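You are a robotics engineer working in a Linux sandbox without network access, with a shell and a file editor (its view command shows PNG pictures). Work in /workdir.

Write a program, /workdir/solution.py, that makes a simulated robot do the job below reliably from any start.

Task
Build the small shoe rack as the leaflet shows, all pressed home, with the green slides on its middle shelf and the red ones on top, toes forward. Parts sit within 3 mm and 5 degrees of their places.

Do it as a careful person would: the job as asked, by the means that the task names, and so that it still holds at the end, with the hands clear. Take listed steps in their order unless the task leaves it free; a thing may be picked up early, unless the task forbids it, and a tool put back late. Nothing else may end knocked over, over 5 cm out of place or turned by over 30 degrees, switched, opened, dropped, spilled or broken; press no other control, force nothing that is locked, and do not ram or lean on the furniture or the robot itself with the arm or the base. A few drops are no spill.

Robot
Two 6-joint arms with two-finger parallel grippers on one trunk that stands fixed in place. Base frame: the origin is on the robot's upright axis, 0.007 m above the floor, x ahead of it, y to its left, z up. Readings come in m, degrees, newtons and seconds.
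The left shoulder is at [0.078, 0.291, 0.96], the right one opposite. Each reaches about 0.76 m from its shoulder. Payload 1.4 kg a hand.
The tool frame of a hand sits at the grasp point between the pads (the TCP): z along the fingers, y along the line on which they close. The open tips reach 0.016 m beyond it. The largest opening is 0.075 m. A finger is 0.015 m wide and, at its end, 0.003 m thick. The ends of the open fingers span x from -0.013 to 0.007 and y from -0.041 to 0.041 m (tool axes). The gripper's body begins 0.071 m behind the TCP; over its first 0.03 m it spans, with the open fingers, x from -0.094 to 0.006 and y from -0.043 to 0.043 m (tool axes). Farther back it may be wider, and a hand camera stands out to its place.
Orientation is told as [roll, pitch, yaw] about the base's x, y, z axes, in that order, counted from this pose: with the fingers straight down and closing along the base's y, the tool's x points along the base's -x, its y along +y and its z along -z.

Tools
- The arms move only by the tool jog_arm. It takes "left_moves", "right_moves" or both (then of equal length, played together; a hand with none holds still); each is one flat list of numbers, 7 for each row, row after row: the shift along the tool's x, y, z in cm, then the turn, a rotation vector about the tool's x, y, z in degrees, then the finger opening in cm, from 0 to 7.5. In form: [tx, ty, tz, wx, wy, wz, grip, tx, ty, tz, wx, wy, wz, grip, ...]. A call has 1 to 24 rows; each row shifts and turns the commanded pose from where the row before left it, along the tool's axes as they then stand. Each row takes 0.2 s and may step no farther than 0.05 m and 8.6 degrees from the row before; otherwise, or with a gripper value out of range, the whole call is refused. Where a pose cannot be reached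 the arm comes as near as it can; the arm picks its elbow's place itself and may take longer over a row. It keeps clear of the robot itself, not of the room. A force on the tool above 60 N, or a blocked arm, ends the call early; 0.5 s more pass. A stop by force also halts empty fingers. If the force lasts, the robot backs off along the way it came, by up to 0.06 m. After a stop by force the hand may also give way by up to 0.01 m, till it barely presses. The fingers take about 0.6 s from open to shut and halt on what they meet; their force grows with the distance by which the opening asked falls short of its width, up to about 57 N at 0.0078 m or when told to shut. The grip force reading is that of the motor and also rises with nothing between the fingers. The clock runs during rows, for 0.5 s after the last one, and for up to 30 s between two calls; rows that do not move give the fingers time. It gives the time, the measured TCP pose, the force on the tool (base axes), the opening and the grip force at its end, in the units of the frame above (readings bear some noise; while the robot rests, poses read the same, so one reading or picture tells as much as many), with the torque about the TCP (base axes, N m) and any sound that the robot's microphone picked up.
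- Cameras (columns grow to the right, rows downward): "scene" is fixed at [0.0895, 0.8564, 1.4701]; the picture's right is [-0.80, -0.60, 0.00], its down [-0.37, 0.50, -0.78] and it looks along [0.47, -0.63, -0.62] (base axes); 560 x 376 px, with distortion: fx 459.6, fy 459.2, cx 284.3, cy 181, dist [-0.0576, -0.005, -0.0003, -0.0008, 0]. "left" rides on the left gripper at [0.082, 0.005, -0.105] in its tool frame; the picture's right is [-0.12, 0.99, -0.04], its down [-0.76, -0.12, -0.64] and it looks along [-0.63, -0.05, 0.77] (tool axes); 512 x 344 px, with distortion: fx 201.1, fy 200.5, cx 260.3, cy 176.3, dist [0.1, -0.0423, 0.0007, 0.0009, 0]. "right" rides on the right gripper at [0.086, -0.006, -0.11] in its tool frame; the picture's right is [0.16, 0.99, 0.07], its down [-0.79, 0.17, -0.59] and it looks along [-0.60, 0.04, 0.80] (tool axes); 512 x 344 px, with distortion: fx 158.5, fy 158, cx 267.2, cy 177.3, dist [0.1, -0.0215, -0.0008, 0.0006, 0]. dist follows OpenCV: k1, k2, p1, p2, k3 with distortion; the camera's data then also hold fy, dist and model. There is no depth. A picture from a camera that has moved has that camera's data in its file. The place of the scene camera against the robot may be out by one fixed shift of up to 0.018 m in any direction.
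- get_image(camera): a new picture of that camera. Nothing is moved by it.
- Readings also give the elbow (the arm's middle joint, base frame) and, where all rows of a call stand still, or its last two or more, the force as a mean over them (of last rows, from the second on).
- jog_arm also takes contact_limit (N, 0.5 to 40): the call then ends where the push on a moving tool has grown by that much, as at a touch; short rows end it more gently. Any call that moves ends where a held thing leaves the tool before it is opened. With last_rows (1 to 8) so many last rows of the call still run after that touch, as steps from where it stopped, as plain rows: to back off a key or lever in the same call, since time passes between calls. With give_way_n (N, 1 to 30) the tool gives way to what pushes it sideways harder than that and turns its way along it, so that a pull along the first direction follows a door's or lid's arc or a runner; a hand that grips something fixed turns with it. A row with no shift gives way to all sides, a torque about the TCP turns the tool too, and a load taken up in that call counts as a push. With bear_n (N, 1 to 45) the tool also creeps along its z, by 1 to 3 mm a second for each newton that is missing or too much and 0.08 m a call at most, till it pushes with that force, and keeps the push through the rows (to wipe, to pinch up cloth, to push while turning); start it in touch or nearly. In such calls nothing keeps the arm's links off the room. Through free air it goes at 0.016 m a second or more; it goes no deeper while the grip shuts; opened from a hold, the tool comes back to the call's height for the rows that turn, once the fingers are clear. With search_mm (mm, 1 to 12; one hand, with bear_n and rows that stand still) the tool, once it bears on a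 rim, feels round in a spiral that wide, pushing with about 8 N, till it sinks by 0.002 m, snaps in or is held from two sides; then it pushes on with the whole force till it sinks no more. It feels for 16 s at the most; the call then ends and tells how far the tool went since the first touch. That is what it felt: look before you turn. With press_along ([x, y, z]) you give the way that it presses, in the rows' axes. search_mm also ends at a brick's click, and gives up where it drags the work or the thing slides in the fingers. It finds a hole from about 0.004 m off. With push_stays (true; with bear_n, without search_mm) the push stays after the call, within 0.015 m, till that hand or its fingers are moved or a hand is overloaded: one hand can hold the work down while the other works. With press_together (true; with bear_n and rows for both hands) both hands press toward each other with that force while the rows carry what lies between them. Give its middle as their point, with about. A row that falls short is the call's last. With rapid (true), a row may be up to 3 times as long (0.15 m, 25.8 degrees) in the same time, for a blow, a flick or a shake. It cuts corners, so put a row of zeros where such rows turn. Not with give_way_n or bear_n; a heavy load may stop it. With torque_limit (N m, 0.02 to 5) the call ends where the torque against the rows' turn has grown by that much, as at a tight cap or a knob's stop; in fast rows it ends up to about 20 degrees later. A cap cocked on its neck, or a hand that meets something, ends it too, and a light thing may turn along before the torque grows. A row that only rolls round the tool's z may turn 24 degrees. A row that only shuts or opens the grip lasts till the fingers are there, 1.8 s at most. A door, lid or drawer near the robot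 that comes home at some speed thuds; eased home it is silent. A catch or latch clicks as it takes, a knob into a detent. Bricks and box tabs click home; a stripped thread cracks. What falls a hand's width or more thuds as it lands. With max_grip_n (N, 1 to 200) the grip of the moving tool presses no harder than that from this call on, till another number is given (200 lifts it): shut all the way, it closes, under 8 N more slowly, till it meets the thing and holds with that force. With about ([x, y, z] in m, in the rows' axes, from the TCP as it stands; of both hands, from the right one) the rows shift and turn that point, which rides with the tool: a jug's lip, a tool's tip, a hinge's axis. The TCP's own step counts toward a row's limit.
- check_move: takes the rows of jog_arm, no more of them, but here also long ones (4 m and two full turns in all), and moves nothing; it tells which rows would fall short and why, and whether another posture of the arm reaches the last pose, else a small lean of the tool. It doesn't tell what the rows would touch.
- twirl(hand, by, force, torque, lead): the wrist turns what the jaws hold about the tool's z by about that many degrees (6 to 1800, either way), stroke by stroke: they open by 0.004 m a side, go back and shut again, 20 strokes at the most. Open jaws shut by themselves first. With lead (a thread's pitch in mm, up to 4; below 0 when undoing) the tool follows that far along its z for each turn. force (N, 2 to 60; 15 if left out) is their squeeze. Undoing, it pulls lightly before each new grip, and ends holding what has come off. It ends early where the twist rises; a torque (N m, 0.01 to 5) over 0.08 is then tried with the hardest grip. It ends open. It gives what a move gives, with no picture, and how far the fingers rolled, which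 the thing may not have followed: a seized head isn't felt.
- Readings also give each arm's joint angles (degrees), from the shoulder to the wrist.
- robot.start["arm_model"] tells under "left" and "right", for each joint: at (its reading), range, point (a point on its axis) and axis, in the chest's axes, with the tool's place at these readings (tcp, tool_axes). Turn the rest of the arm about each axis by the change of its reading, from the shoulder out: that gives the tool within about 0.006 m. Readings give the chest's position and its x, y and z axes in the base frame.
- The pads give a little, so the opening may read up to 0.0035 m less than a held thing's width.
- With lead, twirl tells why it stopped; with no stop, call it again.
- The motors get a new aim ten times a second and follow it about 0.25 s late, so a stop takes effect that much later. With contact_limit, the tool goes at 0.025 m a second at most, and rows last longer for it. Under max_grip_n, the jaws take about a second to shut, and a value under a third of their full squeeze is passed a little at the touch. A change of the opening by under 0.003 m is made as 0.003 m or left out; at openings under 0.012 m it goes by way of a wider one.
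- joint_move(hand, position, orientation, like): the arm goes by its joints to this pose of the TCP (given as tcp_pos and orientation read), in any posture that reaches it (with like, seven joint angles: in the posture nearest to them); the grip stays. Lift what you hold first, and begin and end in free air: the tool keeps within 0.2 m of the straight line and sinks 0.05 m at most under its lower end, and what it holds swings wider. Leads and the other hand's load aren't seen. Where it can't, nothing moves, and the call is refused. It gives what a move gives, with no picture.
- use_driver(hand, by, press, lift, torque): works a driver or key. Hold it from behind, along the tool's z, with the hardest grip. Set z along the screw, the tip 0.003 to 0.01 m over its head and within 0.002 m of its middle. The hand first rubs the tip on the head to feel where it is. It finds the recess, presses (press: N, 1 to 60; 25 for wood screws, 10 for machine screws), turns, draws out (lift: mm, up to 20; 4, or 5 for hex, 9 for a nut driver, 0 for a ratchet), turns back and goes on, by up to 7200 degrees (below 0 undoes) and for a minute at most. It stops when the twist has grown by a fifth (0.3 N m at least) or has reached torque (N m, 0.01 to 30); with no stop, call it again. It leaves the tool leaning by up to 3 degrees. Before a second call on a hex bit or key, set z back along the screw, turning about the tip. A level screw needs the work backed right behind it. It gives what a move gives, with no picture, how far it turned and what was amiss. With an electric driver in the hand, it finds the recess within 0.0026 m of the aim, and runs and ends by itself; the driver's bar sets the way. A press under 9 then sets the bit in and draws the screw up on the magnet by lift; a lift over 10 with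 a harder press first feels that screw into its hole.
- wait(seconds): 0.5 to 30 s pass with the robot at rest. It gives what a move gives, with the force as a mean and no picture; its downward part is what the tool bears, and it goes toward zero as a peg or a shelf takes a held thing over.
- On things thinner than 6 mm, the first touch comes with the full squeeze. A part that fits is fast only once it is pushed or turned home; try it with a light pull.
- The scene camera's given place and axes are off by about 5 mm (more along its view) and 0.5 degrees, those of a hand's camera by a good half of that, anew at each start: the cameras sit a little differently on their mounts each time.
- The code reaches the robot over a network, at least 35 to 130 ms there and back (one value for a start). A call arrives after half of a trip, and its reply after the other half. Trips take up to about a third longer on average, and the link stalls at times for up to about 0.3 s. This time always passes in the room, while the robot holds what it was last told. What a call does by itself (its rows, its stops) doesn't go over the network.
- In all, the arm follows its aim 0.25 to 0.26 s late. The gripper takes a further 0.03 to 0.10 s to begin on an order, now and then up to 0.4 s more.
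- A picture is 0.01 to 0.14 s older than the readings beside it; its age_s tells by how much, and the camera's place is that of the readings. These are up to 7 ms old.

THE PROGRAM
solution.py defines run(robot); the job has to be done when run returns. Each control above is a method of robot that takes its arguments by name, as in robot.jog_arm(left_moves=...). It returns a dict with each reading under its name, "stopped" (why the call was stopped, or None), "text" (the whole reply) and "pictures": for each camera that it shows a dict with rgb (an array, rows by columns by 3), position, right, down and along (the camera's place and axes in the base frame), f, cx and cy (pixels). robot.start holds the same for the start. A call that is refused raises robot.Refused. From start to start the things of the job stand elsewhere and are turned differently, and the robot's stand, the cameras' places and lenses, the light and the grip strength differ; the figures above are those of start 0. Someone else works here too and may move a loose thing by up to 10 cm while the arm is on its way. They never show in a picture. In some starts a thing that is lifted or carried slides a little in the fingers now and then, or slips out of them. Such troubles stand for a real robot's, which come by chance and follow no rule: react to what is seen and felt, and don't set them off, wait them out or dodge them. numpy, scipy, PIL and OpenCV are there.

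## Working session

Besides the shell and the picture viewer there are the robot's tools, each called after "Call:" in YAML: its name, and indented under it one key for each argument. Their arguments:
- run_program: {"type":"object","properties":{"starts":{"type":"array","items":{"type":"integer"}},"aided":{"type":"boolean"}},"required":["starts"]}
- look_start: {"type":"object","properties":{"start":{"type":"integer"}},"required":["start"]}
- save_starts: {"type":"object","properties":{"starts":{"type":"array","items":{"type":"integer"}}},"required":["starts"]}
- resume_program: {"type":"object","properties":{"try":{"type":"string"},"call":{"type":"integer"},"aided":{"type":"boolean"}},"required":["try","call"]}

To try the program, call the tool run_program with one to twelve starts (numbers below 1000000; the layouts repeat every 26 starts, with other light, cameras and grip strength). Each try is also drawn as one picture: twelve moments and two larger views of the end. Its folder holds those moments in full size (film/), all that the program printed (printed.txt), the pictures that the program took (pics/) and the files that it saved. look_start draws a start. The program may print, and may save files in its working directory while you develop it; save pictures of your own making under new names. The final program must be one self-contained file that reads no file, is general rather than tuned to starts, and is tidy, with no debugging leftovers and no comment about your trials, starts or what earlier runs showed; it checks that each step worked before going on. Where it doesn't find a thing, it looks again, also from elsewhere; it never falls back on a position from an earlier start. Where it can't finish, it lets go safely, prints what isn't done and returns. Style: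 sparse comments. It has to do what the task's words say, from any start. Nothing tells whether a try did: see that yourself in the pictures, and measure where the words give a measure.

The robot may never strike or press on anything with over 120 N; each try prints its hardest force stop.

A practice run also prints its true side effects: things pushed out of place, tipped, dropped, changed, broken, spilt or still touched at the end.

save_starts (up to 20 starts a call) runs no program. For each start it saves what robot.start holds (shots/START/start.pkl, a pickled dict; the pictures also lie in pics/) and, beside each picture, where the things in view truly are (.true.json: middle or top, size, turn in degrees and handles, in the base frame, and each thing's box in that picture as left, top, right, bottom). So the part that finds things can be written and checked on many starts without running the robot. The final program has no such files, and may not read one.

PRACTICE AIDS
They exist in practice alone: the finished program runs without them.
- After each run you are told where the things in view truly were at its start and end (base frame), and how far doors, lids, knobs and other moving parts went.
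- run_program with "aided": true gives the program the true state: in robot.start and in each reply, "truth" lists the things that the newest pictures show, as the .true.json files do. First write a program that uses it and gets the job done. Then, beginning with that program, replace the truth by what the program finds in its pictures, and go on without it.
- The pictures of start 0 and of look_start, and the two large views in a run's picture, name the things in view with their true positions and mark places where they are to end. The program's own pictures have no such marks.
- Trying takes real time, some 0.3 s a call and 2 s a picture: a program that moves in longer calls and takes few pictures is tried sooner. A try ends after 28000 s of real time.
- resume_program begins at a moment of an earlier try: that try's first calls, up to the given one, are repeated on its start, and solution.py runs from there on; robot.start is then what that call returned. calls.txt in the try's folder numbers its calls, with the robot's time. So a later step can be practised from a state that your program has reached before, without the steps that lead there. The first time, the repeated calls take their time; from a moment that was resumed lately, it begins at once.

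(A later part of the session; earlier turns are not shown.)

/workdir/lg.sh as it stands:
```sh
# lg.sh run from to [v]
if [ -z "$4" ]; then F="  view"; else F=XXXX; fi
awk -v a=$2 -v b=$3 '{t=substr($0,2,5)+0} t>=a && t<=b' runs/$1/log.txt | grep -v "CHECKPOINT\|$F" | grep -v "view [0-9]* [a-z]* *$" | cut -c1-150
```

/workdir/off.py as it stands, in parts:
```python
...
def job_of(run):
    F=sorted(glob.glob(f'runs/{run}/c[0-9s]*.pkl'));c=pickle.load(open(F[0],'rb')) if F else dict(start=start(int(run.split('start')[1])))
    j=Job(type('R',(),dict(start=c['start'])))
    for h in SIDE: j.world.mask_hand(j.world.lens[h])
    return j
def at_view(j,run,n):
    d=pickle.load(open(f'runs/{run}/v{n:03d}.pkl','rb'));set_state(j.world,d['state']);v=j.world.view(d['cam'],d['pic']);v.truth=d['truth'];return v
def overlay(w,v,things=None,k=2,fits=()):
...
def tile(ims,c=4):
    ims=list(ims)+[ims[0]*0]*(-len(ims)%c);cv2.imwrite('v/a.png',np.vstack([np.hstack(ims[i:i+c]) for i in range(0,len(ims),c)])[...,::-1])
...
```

```bash
cd /workdir && cat x5.py | head -40; grep -B3 "TROUBLE the tube block" runs/056_start247/log.txt | cut -c1-200; for r in 242 243 245; do grep -v "  view\|CHECK" runs/056_start$r/log.txt | grep -B3 -A5 "ROBOT.*left the tool" | cut -c1-70; done
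```

```text
DROP = dict(rows=None)
def arm_drops():
    osend = Arms.send
    def send(a, paths, *r, **k):
        h = next(iter(paths)); th = a.world.held(h)
        if DROP['rows'] is None or not th or a.opening[h] or r or k: return osend(a, paths, *r, **k)
        p = np.asarray(paths[h])
        if len(p) <= DROP['rows']: DROP['rows'] -= len(p); return osend(a, paths)
        n, DROP['rows'] = DROP['rows'], None
        if n: osend(a, {h: p[:n]})
        a.opening[h] = min(th.girth + 0.03, OPEN); osend(a, {h: p[n:n + 2]}); a.opening[h] = 0; osend(a, {h: [a.aim[h]]})
        log('DROPPED', th.name, a.world.hand(h)[:3, 3]); raise Trouble('test drop')
    Arms.send = send
FIRST, LAST = 0, 18
def run(robot):
    trace(Job, 'take', 'release', 'hand_over', 'put_down', 'draw_back'); trace(Eyes, 'watch', 'review', 'hunt')
    rng = np.random.default_rng(int(abs(robot.start['left_tcp_pos'][1]) * 1e4)); n = -1
    drops = {int(rng.choice([0, 1, 2, 3, 7, 8, 9, 10])): int(rng.integers(5, 18)), int(rng.choice([5, 6, 14, 15])): int(rng.integers(5, 18))}
    try:
        job = dev_job(robot); arm_drops(); print(drops)
        for n, (name, f, a) in list(enumerate(job.steps()))[FIRST:LAST]:
            DROP['rows'] = drops.get(n)
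            checkpoint(job, n); log('STEP', n, name); job.attempt(f, *a)
        checkpoint(job, LAST); job.let_go(); print('DONE')
    except Exception as e: log(traceback.format_exc()); print('FAILED at', n, repr(e)); job.let_go()
    print([l.split('TROUBLE')[1].strip()[:50] for l in open('log.txt') if 'TROUBLE' in l][:12])
    finish()
[  527 #390] > take left tube8 tilt 54
[  531 #393]   view 196 left pi2(377,0.94,2.0)
[  531 #393]   view 197 scene cr0(252,0.94,0.2) pi2(530,0.99,0.3)
[  531 #393] TROUBLE the tube block isn't seen where it should be
--
[  548 #404]   view 202 scene cr0(249,0.94,0.1) pi2(527,1.00,0.4)
[  550 #407]   view 203 left cr0(43,0.88,1.4) pi2(328,0.96,0.4)
[  550 #407]   view 204 scene cr0(258,0.95,0.2) pi2(548,0.99,0.2)
[  550 #407] TROUBLE the tube block isn't seen where it should be
[  592 #478] > take left pink shelf2 tilt 15
[  600 #487] grip miss [-0.3  0.4  1.3] [-0.27 -0.13 -0.08] nudge 0.0 
[  601 #488] width 0.0118 0.012824089073219122
[  603 #488] ROBOT stopped in row 5 (left hand): the held thing left t
[  603 #489] TROUBLE a move ended early: stopped in row 5 (left hand):
[  603 #489] > draw_back
[  603 #489] > release left
[  610 #495] > review
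[  625 #506] > take left pink shelf2 tilt 15
[  457 #356] > take right green slide4 tilt 25
[  465 #365] grip miss [1.  0.5 0.2] [ 0.03  0.21 -0.26] nudge 0.0 75.
[  468 #366] width 0.0467 0.05795402262701793
[  474 #367] ROBOT stopped in row 5 (right hand): the held thing left 
[  474 #368] TROUBLE a move ended early: stopped in row 5 (right hand)
[  474 #368] > draw_back
[  476 #370] > release right
[  481 #374] > review
[  492 #380] > take right green slide4 tilt 25
[  415 #331] grip miss [-0.  -0.3  0.8] [ 0.01  0.29 -0.23] nudge 0.0 
[  418 #332] width 0.0432 0.055272939048554674
[  423 #336] slip [-0.3 -0.2 -0.4] [-0.28  0.56  0.05]
[  426 #336] ROBOT stopped in row 9 (left hand): the held thing left t
[  426 #337] TROUBLE a move ended early: stopped in row 9 (left hand):
[  426 #337] > draw_back
[  426 #337] > release left
[  433 #343] > review
[  450 #354] > take left green slide4 tilt 15
```

```bash
cd /workdir && python - <<'E'
from off import *
run='056_start247';j=job_of(run);w=j.world;ims=[]
for n in (196,197,203):
    v=at_view(j,run,n);ims.append(cv2.resize(overlay(w,v,[w.block]+[t for t in w.tubes if not t.done]),(640,430)))
tile(ims,3)
E
bash lg.sh 056_start247 520 580 v | cut -c1-140 | head -40
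```

```text
[  524 #389]   view 193 left cr0(146,0.91,1.3) gr4(62,0.87,0.5)
[  524 #389]   view 194 right bl1(211,0.97,0.2) cr0(131,0.79,0.2) pi2(291,0.95,0.1) gr4(101,0.81,0.5)
[  524 #389]   view 195 scene bl1(96,0.99,0.3) cr0(214,0.94,0.3) pi2(287,1.00,0.5) gr4(39,0.93,0.3)
[  524 #389] slide off [ 0.6 -0.6  0. ] [-0.05 -0.13  0.37]
[  524 #389] STEP 7 a tube on the cream shelf
[  527 #390] > take left tube8 tilt 54
[  531 #393]   view 196 left pi2(377,0.94,2.0)
[  531 #393]   view 197 scene cr0(252,0.94,0.2) pi2(530,0.99,0.3)
[  531 #393] TROUBLE the tube block isn't seen where it should be
[  531 #393] > draw_back
[  534 #395] > review
[  540 #400]   view 198 scene pi2(569,1.00,0.1) cr0(304,0.92,0.0) bl1(111,0.99,0.1) BL3(280,0.78,0.5) gr4(121,0.95,0.2) gr5(121,0.93,0.2) re
[  540 #400]   view 199 left bl1(458,0.91,1.4) pi2(153,1.00,1.1) cr0(110,0.74,0.3) BL3(354,0.91,1.3) gr4(82,0.80,0.3) gr5(82,0.73,0.5)
[  540 #400]   view 200 right pi2(433,0.99,0.4) bl1(296,0.88,0.4) cr0(105,0.81,0.5) BL3(278,0.82,2.2) gr4(82,0.66,1.3) gr5(91,0.97,0.9) re7(
[  544 #401] > take left tube8 tilt 54
[  548 #404]   view 201 left pi2(388,0.97,1.8) tu8(37,1.00,1.6)
[  548 #404]   view 202 scene cr0(249,0.94,0.1) pi2(527,1.00,0.4)
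[  550 #407]   view 203 left cr0(43,0.88,1.4) pi2(328,0.96,0.4)
[  550 #407]   view 204 scene cr0(258,0.95,0.2) pi2(548,0.99,0.2)
[  550 #407] TROUBLE the tube block isn't seen where it should be
[  550 #407] > draw_back
[  553 #409] > review
[  559 #414]   view 205 scene pi2(570,1.00,0.1) cr0(303,0.92,0.1) bl1(111,0.99,0.2) BL3(284,0.79,0.6) gr4(123,0.95,0.2) gr5(121,0.93,0.2) re
[  559 #414]   view 206 left bl1(454,0.90,1.5) pi2(146,0.99,1.1) cr0(114,0.79,0.2) BL3(358,0.94,1.5) gr4(79,0.76,0.2) gr5(87,0.78,0.4)
[  559 #414]   view 207 right pi2(440,0.99,0.4) bl1(308,0.92,0.4) cr0(105,0.77,0.3) BL3(283,0.81,1.6) gr4(86,0.71,1.0) gr5(88,0.95,0.9) re7(
[  563 #415] > take left tube13 tilt 78
[  566 #418]   view 208 left bl1(91,0.89,1.3) !cr0(90,0.55,1.3) pi2(77,0.72,0.6) BL3(224,0.96,1.0) tu13(56,0.97,0.9)
[  566 #418]   view 209 scene bl1(111,0.98,0.2) cr0(307,0.93,0.1) pi2(570,1.00,0.4) BL3(173,0.63,0.2) tu13(16,0.80,1.4)
[  568 #421]   view 210 left bl1(134,0.91,0.9) !cr0(87,0.53,1.3) pi2(70,0.89,0.5) BL3(238,0.96,0.7) tu13(67,0.99,0.6)
[  568 #421]   view 211 scene bl1(111,0.98,0.2) cr0(310,0.94,0.1) pi2(570,1.00,0.2) BL3(180,0.64,0.3) tu13(22,0.81,0.5)
[  571 #424]   view 212 left bl1(123,0.71,0.8) !cr0(75,0.49,2.8) pi2(78,0.85,1.0) BL3(295,0.92,0.5) tu13(81,0.81,0.3)
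[  571 #424]   view 213 scene bl1(111,0.99,0.2) cr0(308,0.93,0.0) pi2(569,1.00,0.2) BL3(200,0.67,0.4) tu13(24,0.75,0.4)
[  571 #424] grip miss [1.  0.7 1.1] [-0.24  0.29 -0.07] nudge 0.0 40.0
[  574 #425] width 0.0151 0.016198318847911022
[  578 #428]   view 214 left tu13(62,1.00,0.4)
[  578 #428] slip [ 0.3 -0.   0.2] [ 0.02  0.04 -0.08]
```

View /workdir/v/a.png

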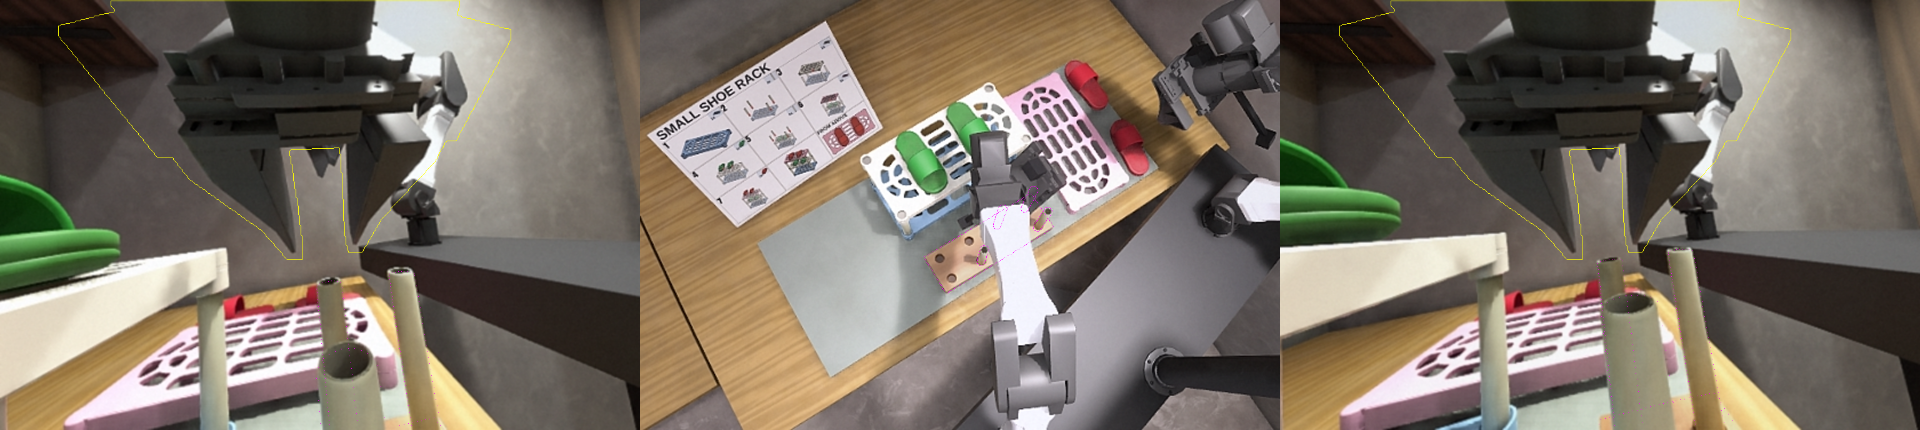

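```bash
cd /workdir && df -h . | tail -1 && wc -l src/*.py && cat x1.py && cat build.py && ls runs | tail -5
```

```text
/dev/vda        252G   49G   33G  61% /
   253 src/arms.py
   174 src/cam.py
   104 src/devhooks.py
   260 src/eyes.py
   108 src/hunt.py
   362 src/job.py
   198 src/kin.py
   257 src/plan.py
   184 src/shapes.py
   520 src/world.py
  2420 total
FIRST, LAST = 0, 18
def run(robot):
    trace(Job, 'take', 'release', 'hand_over', 'put_down', 'draw_back'); trace(Eyes, 'watch', 'review', 'hunt')
    olower = Job.lower
    def lower(j, *a):
        checkpoint(j, 's%d' % n); return olower(j, *a)
    Job.lower = lower; n = -1
    try:
        job = dev_job(robot)
        for n, (name, f, a) in list(enumerate(job.steps()))[FIRST:LAST]:
            checkpoint(job, n); log('STEP', n, name); job.attempt(f, *a)
        checkpoint(job, LAST); job.let_go(); print('DONE')
    except Exception as e: log(traceback.format_exc()); print('FAILED at', n, repr(e)); n >= 0 and job.let_go()
    print([l.split('TROUBLE')[1].strip()[:50] for l in open('log.txt') if 'TROUBLE' in l][:8])
    finish()
"""build.py [experiment.py [checkpoint.pkl]]"""
import sys,base64,zlib,pickle
s=''.join(open(f'/workdir/src/{m}.py').read() for m in 'kin shapes cam world arms hunt eyes plan job'.split())
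if len(sys.argv)>1:
    s+=open('/workdir/src/devhooks.py').read()+open(sys.argv[1]).read()
    if len(sys.argv)>2:
        b=open(sys.argv[2],'rb').read();s+='\nRESUME = %r\n'%base64.b64encode(zlib.compress(b));print('call',pickle.loads(b)['call'])
else:
    s=''.join(l for l in s.splitlines(True) if not l.lstrip().startswith('log('))
compile(s,'solution.py','exec');open('/workdir/solution.py','w').write(s)
056_start244
056_start245
056_start246
056_start247
057_start206
```

```bash
cd /workdir && cat src/job.py src/plan.py
```

```text
# ---------------------------------------------------------------- the job

SPRING_BACK = 0.0008  # of a slide, towards its heel, when its strap is let go


class Landings:
    """Learns from missed landings how the arm drifts as it sinks, and where a hole that is known so roughly may yet be."""

    def __init__(self, rng, doubt):
        self.holes, self.odds = rng.normal(0, doubt, (300, 2)), np.ones(300)
        self.spot = self.aim = np.zeros(2)
        self.drifts = [np.zeros(2)]

    def chance(self, spot):
        return np.exp(-(length(self.holes - spot[..., None, :]) / 0.0011) ** 2)

    def missed(self, start, end):
        self.drifts.append(np.clip(0.7 * (end - start), -0.002, 0.002))
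        self.odds *= 1 - 0.85 * self.chance(start + self.drifts[-1])
        self.spot = self.holes[np.argmax(self.chance(self.holes) @ self.odds)]
        self.aim = self.spot - np.sum(self.drifts, 0) / (len(self.drifts) - 0.7)


class Job:
    def __init__(self, robot):
        self.world = World(robot.start)
        self.arms = Arms(robot, self.world)
        self.eyes = Eyes(robot, self.world, self.arms)
        self.planner = Planner(self.world)
        self.failures = 0

    def take(self, hand, thing, grip):
        """Closes the hand on a thing."""
        world, arms = self.world, self.arms
        company = [world.block, thing] if thing.parent is world.block else [thing]
        cameras = [hand] + [other for other in SIDE if other == thing.parent] + ["scene"]
        planned = world.place(thing) @ grip.T
        arms.opening[hand] = grip.opening
        arms.travel(hand, arms.standoff(hand, planned, 0.05))
        for distance, stride in ((0.035, 0.015), (0, 0.008)):
            self.eyes.confirm(cameras, company)
            if gap(planned, world.place(thing) @ grip.T)[0] > 0.02 or thing in world.fallen() and world.overlaps(thing):
                raise Trouble(f"the {thing.name} has moved")
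            arms.opening[hand], T = self.planner.entry(hand, thing, grip)
            arms.glide(hand, backed(world.place(thing) @ T, distance), stride)
        self.eyes.look(cameras, company)
        log("grip miss", pd(inv(world.place(thing) @ T) @ world.hand(hand)), "nudge", mm(gap(T, grip.T)[0]), mm(arms.opening[hand]))
        if gap(world.place(thing) @ T, world.hand(hand))[0] > 0.002:
            arms.glide(hand, world.place(thing) @ T, 0.004)
        arms.grip(hand, 0, 25 if thing.shape is SLIDE else 200)
        log("width", world.width[hand], grip.width)
        if not {SLIDE: 0.5, SHELF: 0.75, TUBE: 0.95}[thing.shape] * grip.width - 0.002 < world.width[hand] < 1.1 * grip.width + 0.002:
            world.attach(thing, None if thing.parent is world.block else thing.parent)
            raise Trouble(f"the fingers missed the {thing.name}")
        thing.girth = max(grip.width, world.width[hand])
        world.attach(thing, hand)
        world.loosen(thing, spread([0.5, 2 + 1000 * gap(T, grip.T)[0], 0.5], [2, 0.5, 2]), world.hand(hand))
        world.assume(lambda X: untwist(world.relative(thing, hand, X) @ grip.T)[:, 1::2], spread(0.4, 0.7)[1::2])

    def fetch(self, hand, thing, grip):
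        self.arms.park(OTHER[hand])
        self.take(hand, thing, grip)
        self.arms.back_off(hand, 0.04, UP)

    def carrying(self, hand, place):
        """The hand's pose at which what it holds has this place."""
        return place @ inv(self.world.relative(self.world.held(hand), hand))

    def carry(self, hand, place, height):
        """Takes what the hand holds to some height over a place; ends early, telling False, if it slides in the fingers."""
        world, thing = self.world, self.world.held(hand)
        held = world.relative(thing, hand)
        if world.roofed(thing):
            raise Trouble(f"the {thing.name} is still under a shelf")

        def steady():
            self.eyes.look([hand] if thing.shape is TUBE else [hand, "scene"], [thing])
            log("slip", pd(world.relative(thing, hand) @ inv(held)))
            far, turn = gap(inv(held), inv(world.relative(thing, hand)))
            return far < 0.008 and turn < 5

        return self.arms.travel(hand, self.arms.standoff(hand, self.carrying(hand, place), height, UP), steady)

    def release(self, hand, parent=None):
        world, thing = self.world, self.world.held(hand)
        self.arms.relax(hand)
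        if thing:
            world.attach(thing, parent)
            world.loosen(thing, spread(1.5, 1.5))
        self.arms.grip(hand, min((thing.girth if thing else world.width[hand]) + 0.015, OPEN))
        self.arms.back_off(hand, 0.04)

    def hand_over(self, giver, meeting):
        thing, (place, grip) = self.world.held(giver), meeting
        if self.carry(giver, place, 0):
            self.take(OTHER[giver], thing, grip)
            self.release(giver)

    def put_down(self, hand, place):
        if self.carry(hand, place, 0.03):
            self.arms.glide(hand, self.carrying(hand, place), 0.01)
            self.release(hand)

    def regrip(self, hand, goal):
        """Works towards a hold that suits the goal; failing that, towards any other hold."""
        thing, meet, lay = self.world.held(hand), (self.planner.meeting, self.hand_over), (self.planner.station, self.put_down)
        for aim, (plan, act) in itertools.product((goal, None), {TUBE: [meet], SHELF: [meet, lay], SLIDE: [lay]}[thing.shape]):
            found = plan(hand, aim)
            if found is not None:
                return act(hand, found)
        raise Trouble(f"the {thing.name} can't be gripped anew")

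    def bring(self, things, parent, T):
        """Brings one of the things over pose T in the parent; tells the hand and the pose for the way round it is held."""
        world, planner = self.world, self.planner
        for _ in range(12):
            goal = world.within(parent, T)
            hand = next((hand for hand in SIDE if world.held(hand)), None)
            if hand is None:
                self.fetch(*planner.pick(things, goal))
                continue
            things = [world.held(hand)]
            self.arms.park(OTHER[hand])
            way = planner.delivery(hand, goal)
            if way is None:
                self.regrip(hand, goal)
            elif self.carry(hand, world.within(parent, T @ way), 0.035):
                return hand, T @ way
        raise Trouble(f"no grip suits the {things[0].name}")

    def miss(self, thing, parent, T, spots, X=None):
        """How far the thing's spots lie from where they would at pose T in the parent."""
        return apply(self.world.place(thing, X) - self.world.within(parent, T, X), spots * self.world.size)

    def lower(self, hand, parent, T, spots, depth, play):
        """Sets what the hand holds down at pose T, where its spots go in by depth if they are no farther off than play."""
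        world, arms, thing = self.world, self.arms, self.world.held(hand)
        T, landings = shift(z=depth) @ T, Landings(world.rng, 0.0014 if depth else 0)

        def goal(height):
            return self.carrying(hand, shift(*landings.aim, height) @ world.within(parent, T))

        def look():
            self.eyes.look([hand, OTHER[hand]], [parent, thing])
            miss = self.miss(thing, parent, T, spots)
            log("seen", *mm(miss), arms.force[hand], "aim", mm(landings.aim))
            return miss[:, :2], miss[:, 2]

        def arrived():
            if depth:
                return arms.snaps or heights.max() < -depth * world.size / 2 and length(aside).max() < 0.0035
            borne = arms.force[hand][2] > free + 3
            return heights.mean() < (0.003 if borne else 0.001) and length(aside).max() < play + 0.0003

        for turn in range(4):
            if turn % 2 == 0:
                self.eyes.watch(OTHER[hand], [parent, thing], apply(world.within(parent, T), spots * world.size) + 0.01 * UP)
            self.eyes.confirm([OTHER[hand], hand, "scene"], [parent, thing])
            arms.glide(hand, goal(0.014))
            for n in range(6):
                arms.approach(hand, goal(0.003 if n else 0.006), 0.008 * UP, n > 0)
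                if arms.snaps:
                    return
                (aside, heights), free = look(), arms.force[hand][2]
                start, play = aside, play + 0.00005
                if length(aside - landings.aim).max() > play and heights.max() > -0.002:
                    continue
                for _ in range(3):
                    arms.sink(hand, heights.mean() + 0.001 + depth * (0.33 if heights.max() > -0.002 else 0.8))
                    aside, heights = look()
                    if arrived():
                        return
                    astray = length(aside - landings.spot).max() > (play if heights.max() > -0.002 else 0.0035)
                    if astray or arms.force[hand][2] > free + 7:
                        break
                landings.missed(start.mean(0), aside.mean(0))
                log("landed beside")
                if thing.shape is TUBE and arms.force[hand][2] > free + 2.5:
                    world.assume(lambda X: self.miss(thing, parent, T, spots, X)[..., 2], [0.0012])
                if arms.force[hand][2] > free + 7:
                    break
            arms.glide(hand, shift(z=0.02 - heights.min()) @ world.hand(hand), 0.008)
        raise Trouble(f"the {thing.name} didn't get to its place")

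    def insert(self, hand, parent, T, foot):
        """Presses the held tube into its socket. Without a snap, it is drawn out to show its foot and tried once more."""
        world, arms, tube = self.world, self.arms, self.world.held(hand)
        for again in (False, True):
            self.lower(hand, parent, T, foot, SOCKET_DEPTH, 0.001)
            arms.press({hand: world.hand(hand)[:3, 3]}, 19)
            world.stir(parent.root(), 1.5, 0.5)
            if arms.snaps:
                return
            self.eyes.look([OTHER[hand], hand], [parent, tube])
            log("after pressing", mm(self.miss(tube, parent, T, foot)))
            if again and length(self.miss(tube, parent, T, foot)[0, :2]) < 0.0035:
                return
            arms.back_off(hand, 0.035, UP)
        raise Trouble("the tube isn't in its socket")

    def push(self, thing, spots):
        """Presses a part home with the shut fingers, a hand on each spot."""
        world, arms = self.world, self.arms
        pushes = self.planner.pushes(thing, apply(world.place(thing), spots * world.size))
        for hand in SIDE:
            self.arms.park(hand)
        for hand, T, _ in pushes:
            log("push", hand, 180 - tilt_of(T), _)
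            arms.opening[hand] = 0
            arms.travel(hand, arms.standoff(hand, world.place(thing) @ T, 0.03, UP))
            self.eyes.confirm([hand, "scene"], [thing])
            arms.glide(hand, shift(z=0.014) @ world.place(thing) @ T)
            for again in (False, True, True):
                over = shift(z=0.005) @ world.place(thing) @ T
                if not again or gap(over, world.hand(hand))[0] > 0.002:
                    arms.approach(hand, over, 0.008 * UP, again)
                    self.eyes.look([hand], [thing])
            log("push miss", pd(inv(shift(z=0.005) @ world.place(thing) @ T) @ world.hand(hand)))
            arms.sink(hand, (world.hand(hand) - world.place(thing) @ T)[2, 3])
        arms.press({hand: apply(world.hand(hand), contact) for hand, _, contact in pushes}, 19 if len(spots) > 1 else 24)
        world.stir(thing.root(), 1.5, 0.5)
        for hand, _, _ in pushes:
            arms.back_off(hand, 0.03, UP)

    def fit(self, things, parent, home, spots, tops):
        """Puts one of the things at pose home, where it enters at its spots, and presses on its tops till it snaps in."""
        world, arms = self.world, self.arms
        thing = next((thing for thing in things if thing.parent is parent), None)
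        if thing is None:
            hand, T = self.bring(things, parent, home)
            thing, spots = world.held(hand), apply(inv(T) @ home, spots)
            try:
                if thing.shape is TUBE:
                    self.insert(hand, parent, T, spots)
                else:
                    self.lower(hand, parent, T, spots, SOCKET_DEPTH, 0.0008)
            except Trouble:
                if not arms.snaps:  # what has snapped in must be let go, or the hand would lift the rack
                    raise
            world.put(thing, parent, home, spread([0.3, 0.3, 1.5], 0.3 if arms.snaps else 1))
            self.release(hand)
        if not arms.snaps:
            self.push(thing, tops)
        if not arms.snaps:
            raise Trouble(f"the {thing.name} didn't snap in")
        world.put(thing, parent, home, spread(0.3, 0.15))
        thing.done = True

    def set_tube(self, shelf, corner):
        tubes = [tube for tube in self.world.tubes if not tube.done]
        if self.world.relative(self.world.shelves[1], self.world.block)[0, 3] > 0:
            tubes.reverse()  # the block is emptied from the side where the next shelf lies
        self.fit(tubes, shelf, self.world.facing(shelf) @ shift(*corner - SOCKET_DEPTH * UP), 0 * UP[None], TUBE_LENGTH * UP[None])

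    def set_shelf(self, shelf, below):
        self.fit([shelf], below, self.world.facing(below) @ shift(z=STOREY), CORNERS - SHELF_HEIGHT * UP, HUBS)

    def berth(self, shelf, side):
        """A slide's place on a shelf, with its toe towards the robot."""
        return self.world.facing(shelf) @ pose(rz(-90), (side * SLIDE_AT, 0, 0))

    def lies_at(self, slide, shelf, home, play):
        self.eyes.confirm([*SIDE, "scene"], [shelf, slide])
        off = untwist(inv(home) @ self.world.relative(slide, shelf))
        log("slide off", pd(twist(off)))
        return length(off[:2]) < play and abs(off[2]) < 0.004 and length(off[3:]) < np.radians(3.5)

    def set_slide(self, colour, shelf, side):
        world, home = self.world, self.berth(shelf, side)
        slides = [slide for slide in world.slides if slide.colour == colour and not slide.done]
        hand = self.bring(slides, shelf, home)[0]
        slide = world.held(hand)
        self.lower(hand, shelf, home @ shift(SPRING_BACK), SLIDE_SPOTS, 0, 0.0011)
        self.release(hand, shelf)
        world.assume(lambda X: untwist(inv(home) @ world.relative(slide, shelf, X))[:, 2:5], spread(0.4, 0.5)[2:5])
        slide.done = self.lies_at(slide, shelf, home, 0.0019 + 0.00013 * self.failures)
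        if not slide.done:
            raise Trouble(f"the {slide.name} lies off its place")

    def check_slide(self, colour, shelf, side):
        """Sets a slide anew if it hasn't stayed in its place."""
        world, home = self.world, self.berth(shelf, side)
        for slide in world.slides:
            if slide.done and gap(home, world.relative(slide, shelf))[0] < SLIDE_AT:
                slide.done = False
                world.stir(slide, 1, 1)
                self.eyes.watch("left", [shelf, slide], apply(world.place(slide), SLIDE_SPOTS))
< truncated lines 290-396 >
... = [Grip(pose(tool_axes(heading, 90) @ rz(roll), np.array([x, 0.002 - SHELF_HALF[1], -SKIRT / 2]) * s), 0.04, SKIRT * s,
                 1 + abs(heading - 90) / 60 + 15 * abs(x))
            for heading in range(45, 136, 15) for roll in (-90, 90) for x in (-0.05, 0, 0.05)]
    rib = [Grip(pose(tool_axes(heading, tilt), (SLOT_PITCH[0] / 2 * s, heading / 90 * (tilt - 21) * 0.00018, -0.009)) @ shift(-0.0015, 0, -0.016),
                0.03, 0.008 * s, 12 + abs(tilt - 21) / 40) for heading in (-90, 90) for tilt in range(0, 55, 3)]
    return rim + edge + rib


def way_off(T):
    """The way that a hand leaves a grip: up, or backwards if one finger is much lower than the other."""
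    return np.where(np.abs(T[..., 2, 1:2]) < 0.4, UP, -T[..., :3, 2])


def backed(T, distance):
    return pose(T[..., :3, :3], T[..., :3, 3] + np.asarray(distance)[..., None] * way_off(T))


class Planner:
    def __init__(self, world):
        self.world = world
        self.whim = 0.0  # chance's part in a choice, so that what has failed isn't tried for ever

    def grips(self, thing, hand):
        """The grips at which the hand's body stays off the thing itself."""
        s = self.world.size
        body = hand_balls(OPEN, self.world.mount[hand][:3, 3])[FINGER_BALLS:]
        grips = grips_for(thing.shape, s)
        centres = apply(np.array([grip.T for grip in grips]), body[:, :3])
        room = np.min([box_distance(centres, box * s) for box in thing.shape.boxes], 0) - body[:, 3]
        return [grip for grip, free in zip(grips, room.min(1)) if free > 0.006]

    def rate(self, hand, poses, opening, skip=(), bearing_on=None, margin=1.0):
        """Cost of each hand pose, by the room for the joints and round the arm, there and on the way in."""
        world, flat = self.world, poses.reshape(-1, 4, 4)
        if len(flat) > BATCH:
            batches = np.array_split(flat, 1 + len(flat) // BATCH)
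            return np.concatenate([self.rate(hand, batch, opening, skip, bearing_on, margin) for batch in batches]).reshape(poses.shape[:-2])
        cost, live = np.zeros(len(flat)), np.flatnonzero(inverse(hand, flat)[1] > -20)
        floor = min([world.floor] + [world.outline(thing)[:, 2].min() + 0.001 for thing in skip if thing.placed()])
        boxes = (*world.boxes(skip), floor)
        for distance in (0, 0.04):
            if not len(live):
                break
            q, room = world.joints_for(hand, backed(flat[live], distance))
            if bearing_on is not None and not distance:
                give = yielding(hand, q, apply(flat[live], bearing_on[None])[:, 0])
                cost[live] += 3 * length(give[:, 3:])
                room = np.minimum(room, 10 + joint_room(q + 45 * give))
            live, q, room = (a[room > 4 * margin] for a in (live, q, room))
            centres, radii = world.balls(hand, q, opening)
            fingers, body = (clearance(centres[:, part], radii[part], *boxes) for part in np.s_[:FINGER_BALLS, FINGER_BALLS:])
            own = self_distance(centres[:, HAND_BALLS], radii[HAND_BALLS], centres[:, UPPER_ARM_BALLS])
            clear = np.min([fingers + 0.006, body, own], 0)
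            cost[live] += 0.012 / np.clip(clear, 0.001, 0.025) + 150 * np.maximum(0.018 - body, 0)
            cost[live] += 8 / np.minimum(room, 30) + (q[:, 0] / 70) ** 4
            live = live[clear > 0.006 * margin]
        result = np.full(len(flat), NEVER)
        result[live] = cost[live]
        return result.reshape(poses.shape[:-2])

    def rate_grips(self, hand, thing, places, grips, pressing=False, margin=1.0):
        """Costs by place, grip and way round."""
        turns = scaled(SAME[thing.shape], self.world.size)
        poses = places[..., None, None, :, :] @ turns @ np.array([grip.T for grip in grips])[:, None]
        bearing_on = np.zeros(3) if pressing and thing.shape is TUBE else None
        cost = self.rate(hand, poses, max(grip.width for grip in grips) + NARROW, [thing], bearing_on, margin)
        askew = 25 * poses[..., 2, 1] ** 2 * (thing.shape is TUBE)
        own = np.array([grip.cost / 2 for grip in grips])
        if bearing_on is not None:  # a tube that lies back between the fingers can't be seen going in
            own += [NEVER * (apply(inv(grip.T), TUBE.middle)[0] < -0.025) for grip in grips]
        return cost + askew + own[:, None]

    def turned(self, thing, grip, way):
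        return Grip(scaled(SAME[thing.shape][way], self.world.size) @ grip.T, grip.opening, grip.width, grip.cost)

    def pick(self, things, goal):
        """The hand, thing and grip that get to the goal with the least trouble."""
        options = []
        grips = {hand: self.grips(things[0], hand) for hand in SIDE}
        ahead = {hand: self.rate_grips(hand, things[0], goal, grips[hand], True).min(1) for hand in SIDE}
        if things[0].shape is SLIDE:
            ahead = self.relay(things[0], goal)[0]
        if things[0].shape is SHELF:
            edge = {hand: min(cost for cost, grip in zip(ahead[hand], grips[hand]) if abs(grip.T[2, 1]) > 0.7) for hand in SIDE}
            ahead = {hand: np.minimum(ahead[hand], [4 + edge[OTHER[hand]] + 6 * grip.cost for grip in grips[hand]]) for hand in SIDE}
        for hand, (rank, thing) in itertools.product(SIDE, enumerate(thing for thing in things if thing.placed())):
            nudges = NUDGES[thing.shape]
            cost = self.rate_grips(hand, thing, self.world.place(thing) @ shift(y=nudges), grips[hand])
            cost = (cost + 1500 * np.abs(nudges)[:, None, None]).min(0) + np.minimum(ahead[hand], 30)[:, None]
            cost += self.whim * self.world.rng.normal(3, 1, cost.shape)
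            if self.world.roofed(thing):
                exits = shift(*np.vstack([far * ASLANT[far * ASLANT[:, 2] < 0.06] for far in (0.06, 0.11)]).T) @ self.world.place(thing)
                cost += self.rate_grips(hand, thing, exits[self.free(thing, exits, 0.01)], grips[hand]).min(0, initial=NEVER)
            g, way = np.unravel_index(cost.argmin(), cost.shape)
            if cost.min() < NEVER:
                in_the_way = thing in self.world.fallen() or self.world.place(thing)[2, 3] > self.world.floor + STOREY
                options.append((cost.min() + 0.6 * (rank // 2) - 100 * in_the_way, hand, thing, self.turned(thing, grips[hand][g], way)))
        if not options:
            raise Trouble(f"no hand can take the {things[0].name}")
        return min(options, key=lambda option: option[0])[1:]

    def present_grip(self, hand):
        thing = self.world.held(hand)
        return Grip(inv(self.world.relative(thing, hand)), thing.girth + 0.012, thing.girth, 0)

    def delivery(self, hand, goal):
        """The way round in which the hand can bring what it holds to the goal, or None."""
        thing = self.world.held(hand)
        cost = self.rate_grips(hand, thing, goal, [self.present_grip(hand)], True, 0.4)[0]
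        return SAME[thing.shape][cost.argmin()] if cost.min() < NEVER else None

    def push_options(self, hand, thing, point):
        """Ways for a hand's shut fingers to bear down on a point: cost, pose in the thing, spot of the hand, its arm's balls."""
        world, options = self.world, []
        ways = [(FINGERTIP, range(0, 88 if thing.shape is SHELF else 43, 3))]
        ways += [(np.array([FINGER_FRONT, 0, z]), [90]) for z in (-0.04, -0.025, -0.01) if thing.shape is TUBE]
        for spot, tilts in ways:
            poses = pose(tool_axes(*combinations(range(-120, 121, 3), tilts)), point) @ shift(*-spot)
            cost = self.rate(hand, shift(z=0.006) @ poses, 0, bearing_on=spot)
            options += [(c, T, spot) for c, T in zip(cost, poses) if c < NEVER]
        return [(cost, inv(world.place(thing)) @ T, spot, world.balls(hand, world.joints_for(hand, T)[0], 0))
                for cost, T, spot in sorted(options, key=lambda option: option[0])[:60]]

    def pushes(self, thing, points):
        """For each of one or two points (the left one first) a hand, its pose in the thing and the spot that bears."""
        choices = []
        for hands in itertools.combinations(SIDE, len(points)):
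            options = [[(hand, *option) for option in self.push_options(hand, thing, point)] for hand, point in zip(hands, points)]
            choices += itertools.product(*options)
        for choice in sorted(choices, key=lambda choice: sum(option[1] for option in choice)):
            if len(choice) == 1 or ball_distance(*choice[0][4], *choice[1][4]) > 0.04:
                return [(hand, T, spot) for hand, _, T, spot, _ in choice]
        raise Trouble(f"no hand can press the {thing.name}")

    def entry(self, hand, thing, grip):
        """The widest opening at which the fingers keep off the things around, and the hand's pose in the thing for it."""
        world, options = self.world, []
        for nudge, opening in itertools.product(NUDGES[thing.shape], np.linspace(grip.opening, grip.width + NARROW, 6)):
            T = shift(y=nudge) @ grip.T
            centres, radii = world.balls(hand, world.joints_for(hand, world.place(thing) @ T)[0], opening)
            clear = clearance(centres[:FINGER_BALLS], radii[:FINGER_BALLS], *world.boxes([thing]), 0)
            options.append((min(clear, 0.002) - abs(nudge) / 2, opening, T))
        return max(options, key=lambda option: option[0])[1:]

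    def onward(self, hand, thing, goal, count):
        """The best grips and their costs; with a goal, those that suit it, also if they come out a little off."""
        grips = self.grips(thing, hand)
        if goal is None:
            costs = self.world.rng.normal([3 + grip.cost for grip in grips], 0.5)
        else:
            ways = np.vstack([0 * UP, ring(1, 0, 4)])
            sags = pose(rot(np.radians(5 if thing.shape is SHELF else 2) * ways[1:]))
            costs = self.rate_grips(hand, thing, goal @ np.vstack([shift(*0.005 * ways.T), sags]), grips, True).min(-1)
            costs = np.where(costs[0] < NEVER, np.minimum(costs, costs[0] + 8).mean(0), NEVER)
        best = np.argsort(costs)[:count]
        return [grips[g] for g in best], costs[best]

    def free(self, thing, places, margin, skip=()):
        points = apply(places, thing.shape.points * self.world.size)
        return clearance(points, 0, *self.world.boxes([thing, *skip]), 0) > margin

    def offers(self, hand):
        """Places in free air where the hand can hold out what it has: a shelf level, a tube roughly so."""
        world, thing, held = self.world, self.world.held(hand), self.present_grip(hand)
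        *spot, heading, tilt = world.rng.uniform([0.22, -0.4, 0.14, -180, 0], [0.6, 0.4, 0.42, 180, 75], (60000, 5)).T
        turns = rz(heading) if thing.shape is SHELF else tool_axes(heading, tilt) @ held.T[:3, :3].T
        places = shift(z=world.floor) @ shift(*spot) @ pose(turns)
        fit = (inverse(hand, places @ held.T)[1] > 10) & (apply(places, box_corners(*thing.shape.boxes[0]))[..., 0].min(1) > 0.15)
        places = places[fit & ((np.abs(places[:, 2, 2]) < 0.7) | (thing.shape is SHELF))]
        return places[self.free(thing, places, 0.03)][:500 if thing.shape is SHELF else 150]

    def meeting(self, giver, goal):
        """Where one hand holds a thing out, and the grip with which the other takes it."""
        world, taker = self.world, OTHER[giver]
        thing, held, places = world.held(giver), self.present_grip(giver), self.offers(giver)
        grips, ahead = self.onward(taker, thing, goal, 70 if thing.shape is SHELF else 14)
        poses = scaled(SAME[thing.shape], world.size) @ np.array([grip.T for grip in grips])[:, None]
        balls = {hand: hand_balls(0.04, world.mount[hand][:3, 3]) for hand in SIDE}
        apart = ball_distance(apply(poses, balls[taker][:, :3]), balls[taker][:, 3], apply(held.T, balls[giver][:, :3]), balls[giver][:, 3])
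        cost = self.rate_grips(taker, thing, places, grips) + ahead[:, None] + NEVER * (apart < 0.015) + 0.2 / np.clip(apart, 0.015, 0.06)
        cost += (self.rate(giver, places @ held.T, held.opening, [thing]) + ~self.free(thing, places, 0.05))[:, None, None]
        for k, g, way in zip(*np.unravel_index(np.argsort(cost, None)[:(cost < NEVER).sum()], cost.shape)):
            theirs = world.balls(giver, world.joints_for(giver, backed(places[k] @ held.T, [0, 0.04]))[0], 0.04)
            ours = world.balls(taker, world.joints_for(taker, backed(places[k] @ poses[g, way], [0, 0.05]))[0], 0.04)
            if ball_distance(*ours, theirs[0].reshape(-1, 3), np.tile(theirs[1], 2)).min() > min(0.03, 0.8 * apart[g, way]):
                return places[k], self.turned(thing, grips[g], way)
        return None

    def stations(self, thing):
        """Free places to put a thing down: on the work, on the block or on a shelf."""
        world, n = self.world, 8000 if thing.shape is SHELF else 1500
        spots = list(world.ground_spots(n))
        for support in world.shelves[1:] + [world.block]:
            covered = any(tube.done and tube.parent is support for tube in world.tubes)
            if thing.shape is SLIDE and support.placed() and not covered:
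                top = support.shape.boxes[0, 1] * world.size
                spots += list(apply(world.place(support), top * world.rng.uniform([-0.7, -0.4, 1], [0.7, 0.4, 1], (n // 15, 3))))
        places = pose(rz(world.rng.uniform(0, 360, len(spots))), spots) @ scaled(lying(thing), world.size)
        return places[self.free(thing, shift(z=0.01) @ places, 0.008)]

    def relay(self, thing, goal):
        """Costs of getting to the goal, by way of places to grip anew: for each hand's grips, and for those places."""
        places, direct, here = self.stations(thing), {}, {}
        for hand in SIDE:
            grips = self.grips(thing, hand)
            direct[hand] = self.rate_grips(hand, thing, goal, grips, True).min(-1)
            here[hand] = self.rate_grips(hand, thing, places, grips).min(-1)
        ahead = direct
        for _ in range(3):
            onward = 2 + np.min([(here[hand] + ahead[hand]).min(1) for hand in SIDE], 0)
            ahead = {hand: np.minimum(direct[hand], (here[hand] + onward[:, None]).min(0, initial=NEVER)) for hand in SIDE}
        return ahead, places, onward

    def station(self, hand, goal):
        """Where to put down what the hand holds; with a goal, on the way there. What can't be laid flat is set on one end."""
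        thing, held = self.world.held(hand), self.present_grip(hand)
        places, onward = (self.stations(thing), 0) if goal is None else self.relay(thing, goal)[1:]
        for tip in [np.eye(3)] + [turn(way * deg) for deg in (20, 45) for turn in (ry, rx) for way in (1, -1)]:
            lift = -apply(lying(thing) @ pose(tip), thing.shape.points)[:, 2].min() * self.world.size
            tipped = shift(z=lift) @ places @ pose(tip)
            cost = onward + self.rate(hand, tipped @ held.T, held.opening, [thing])
            if (cost < NEVER).any():
                return tipped[cost.argmin()]
        return None
```

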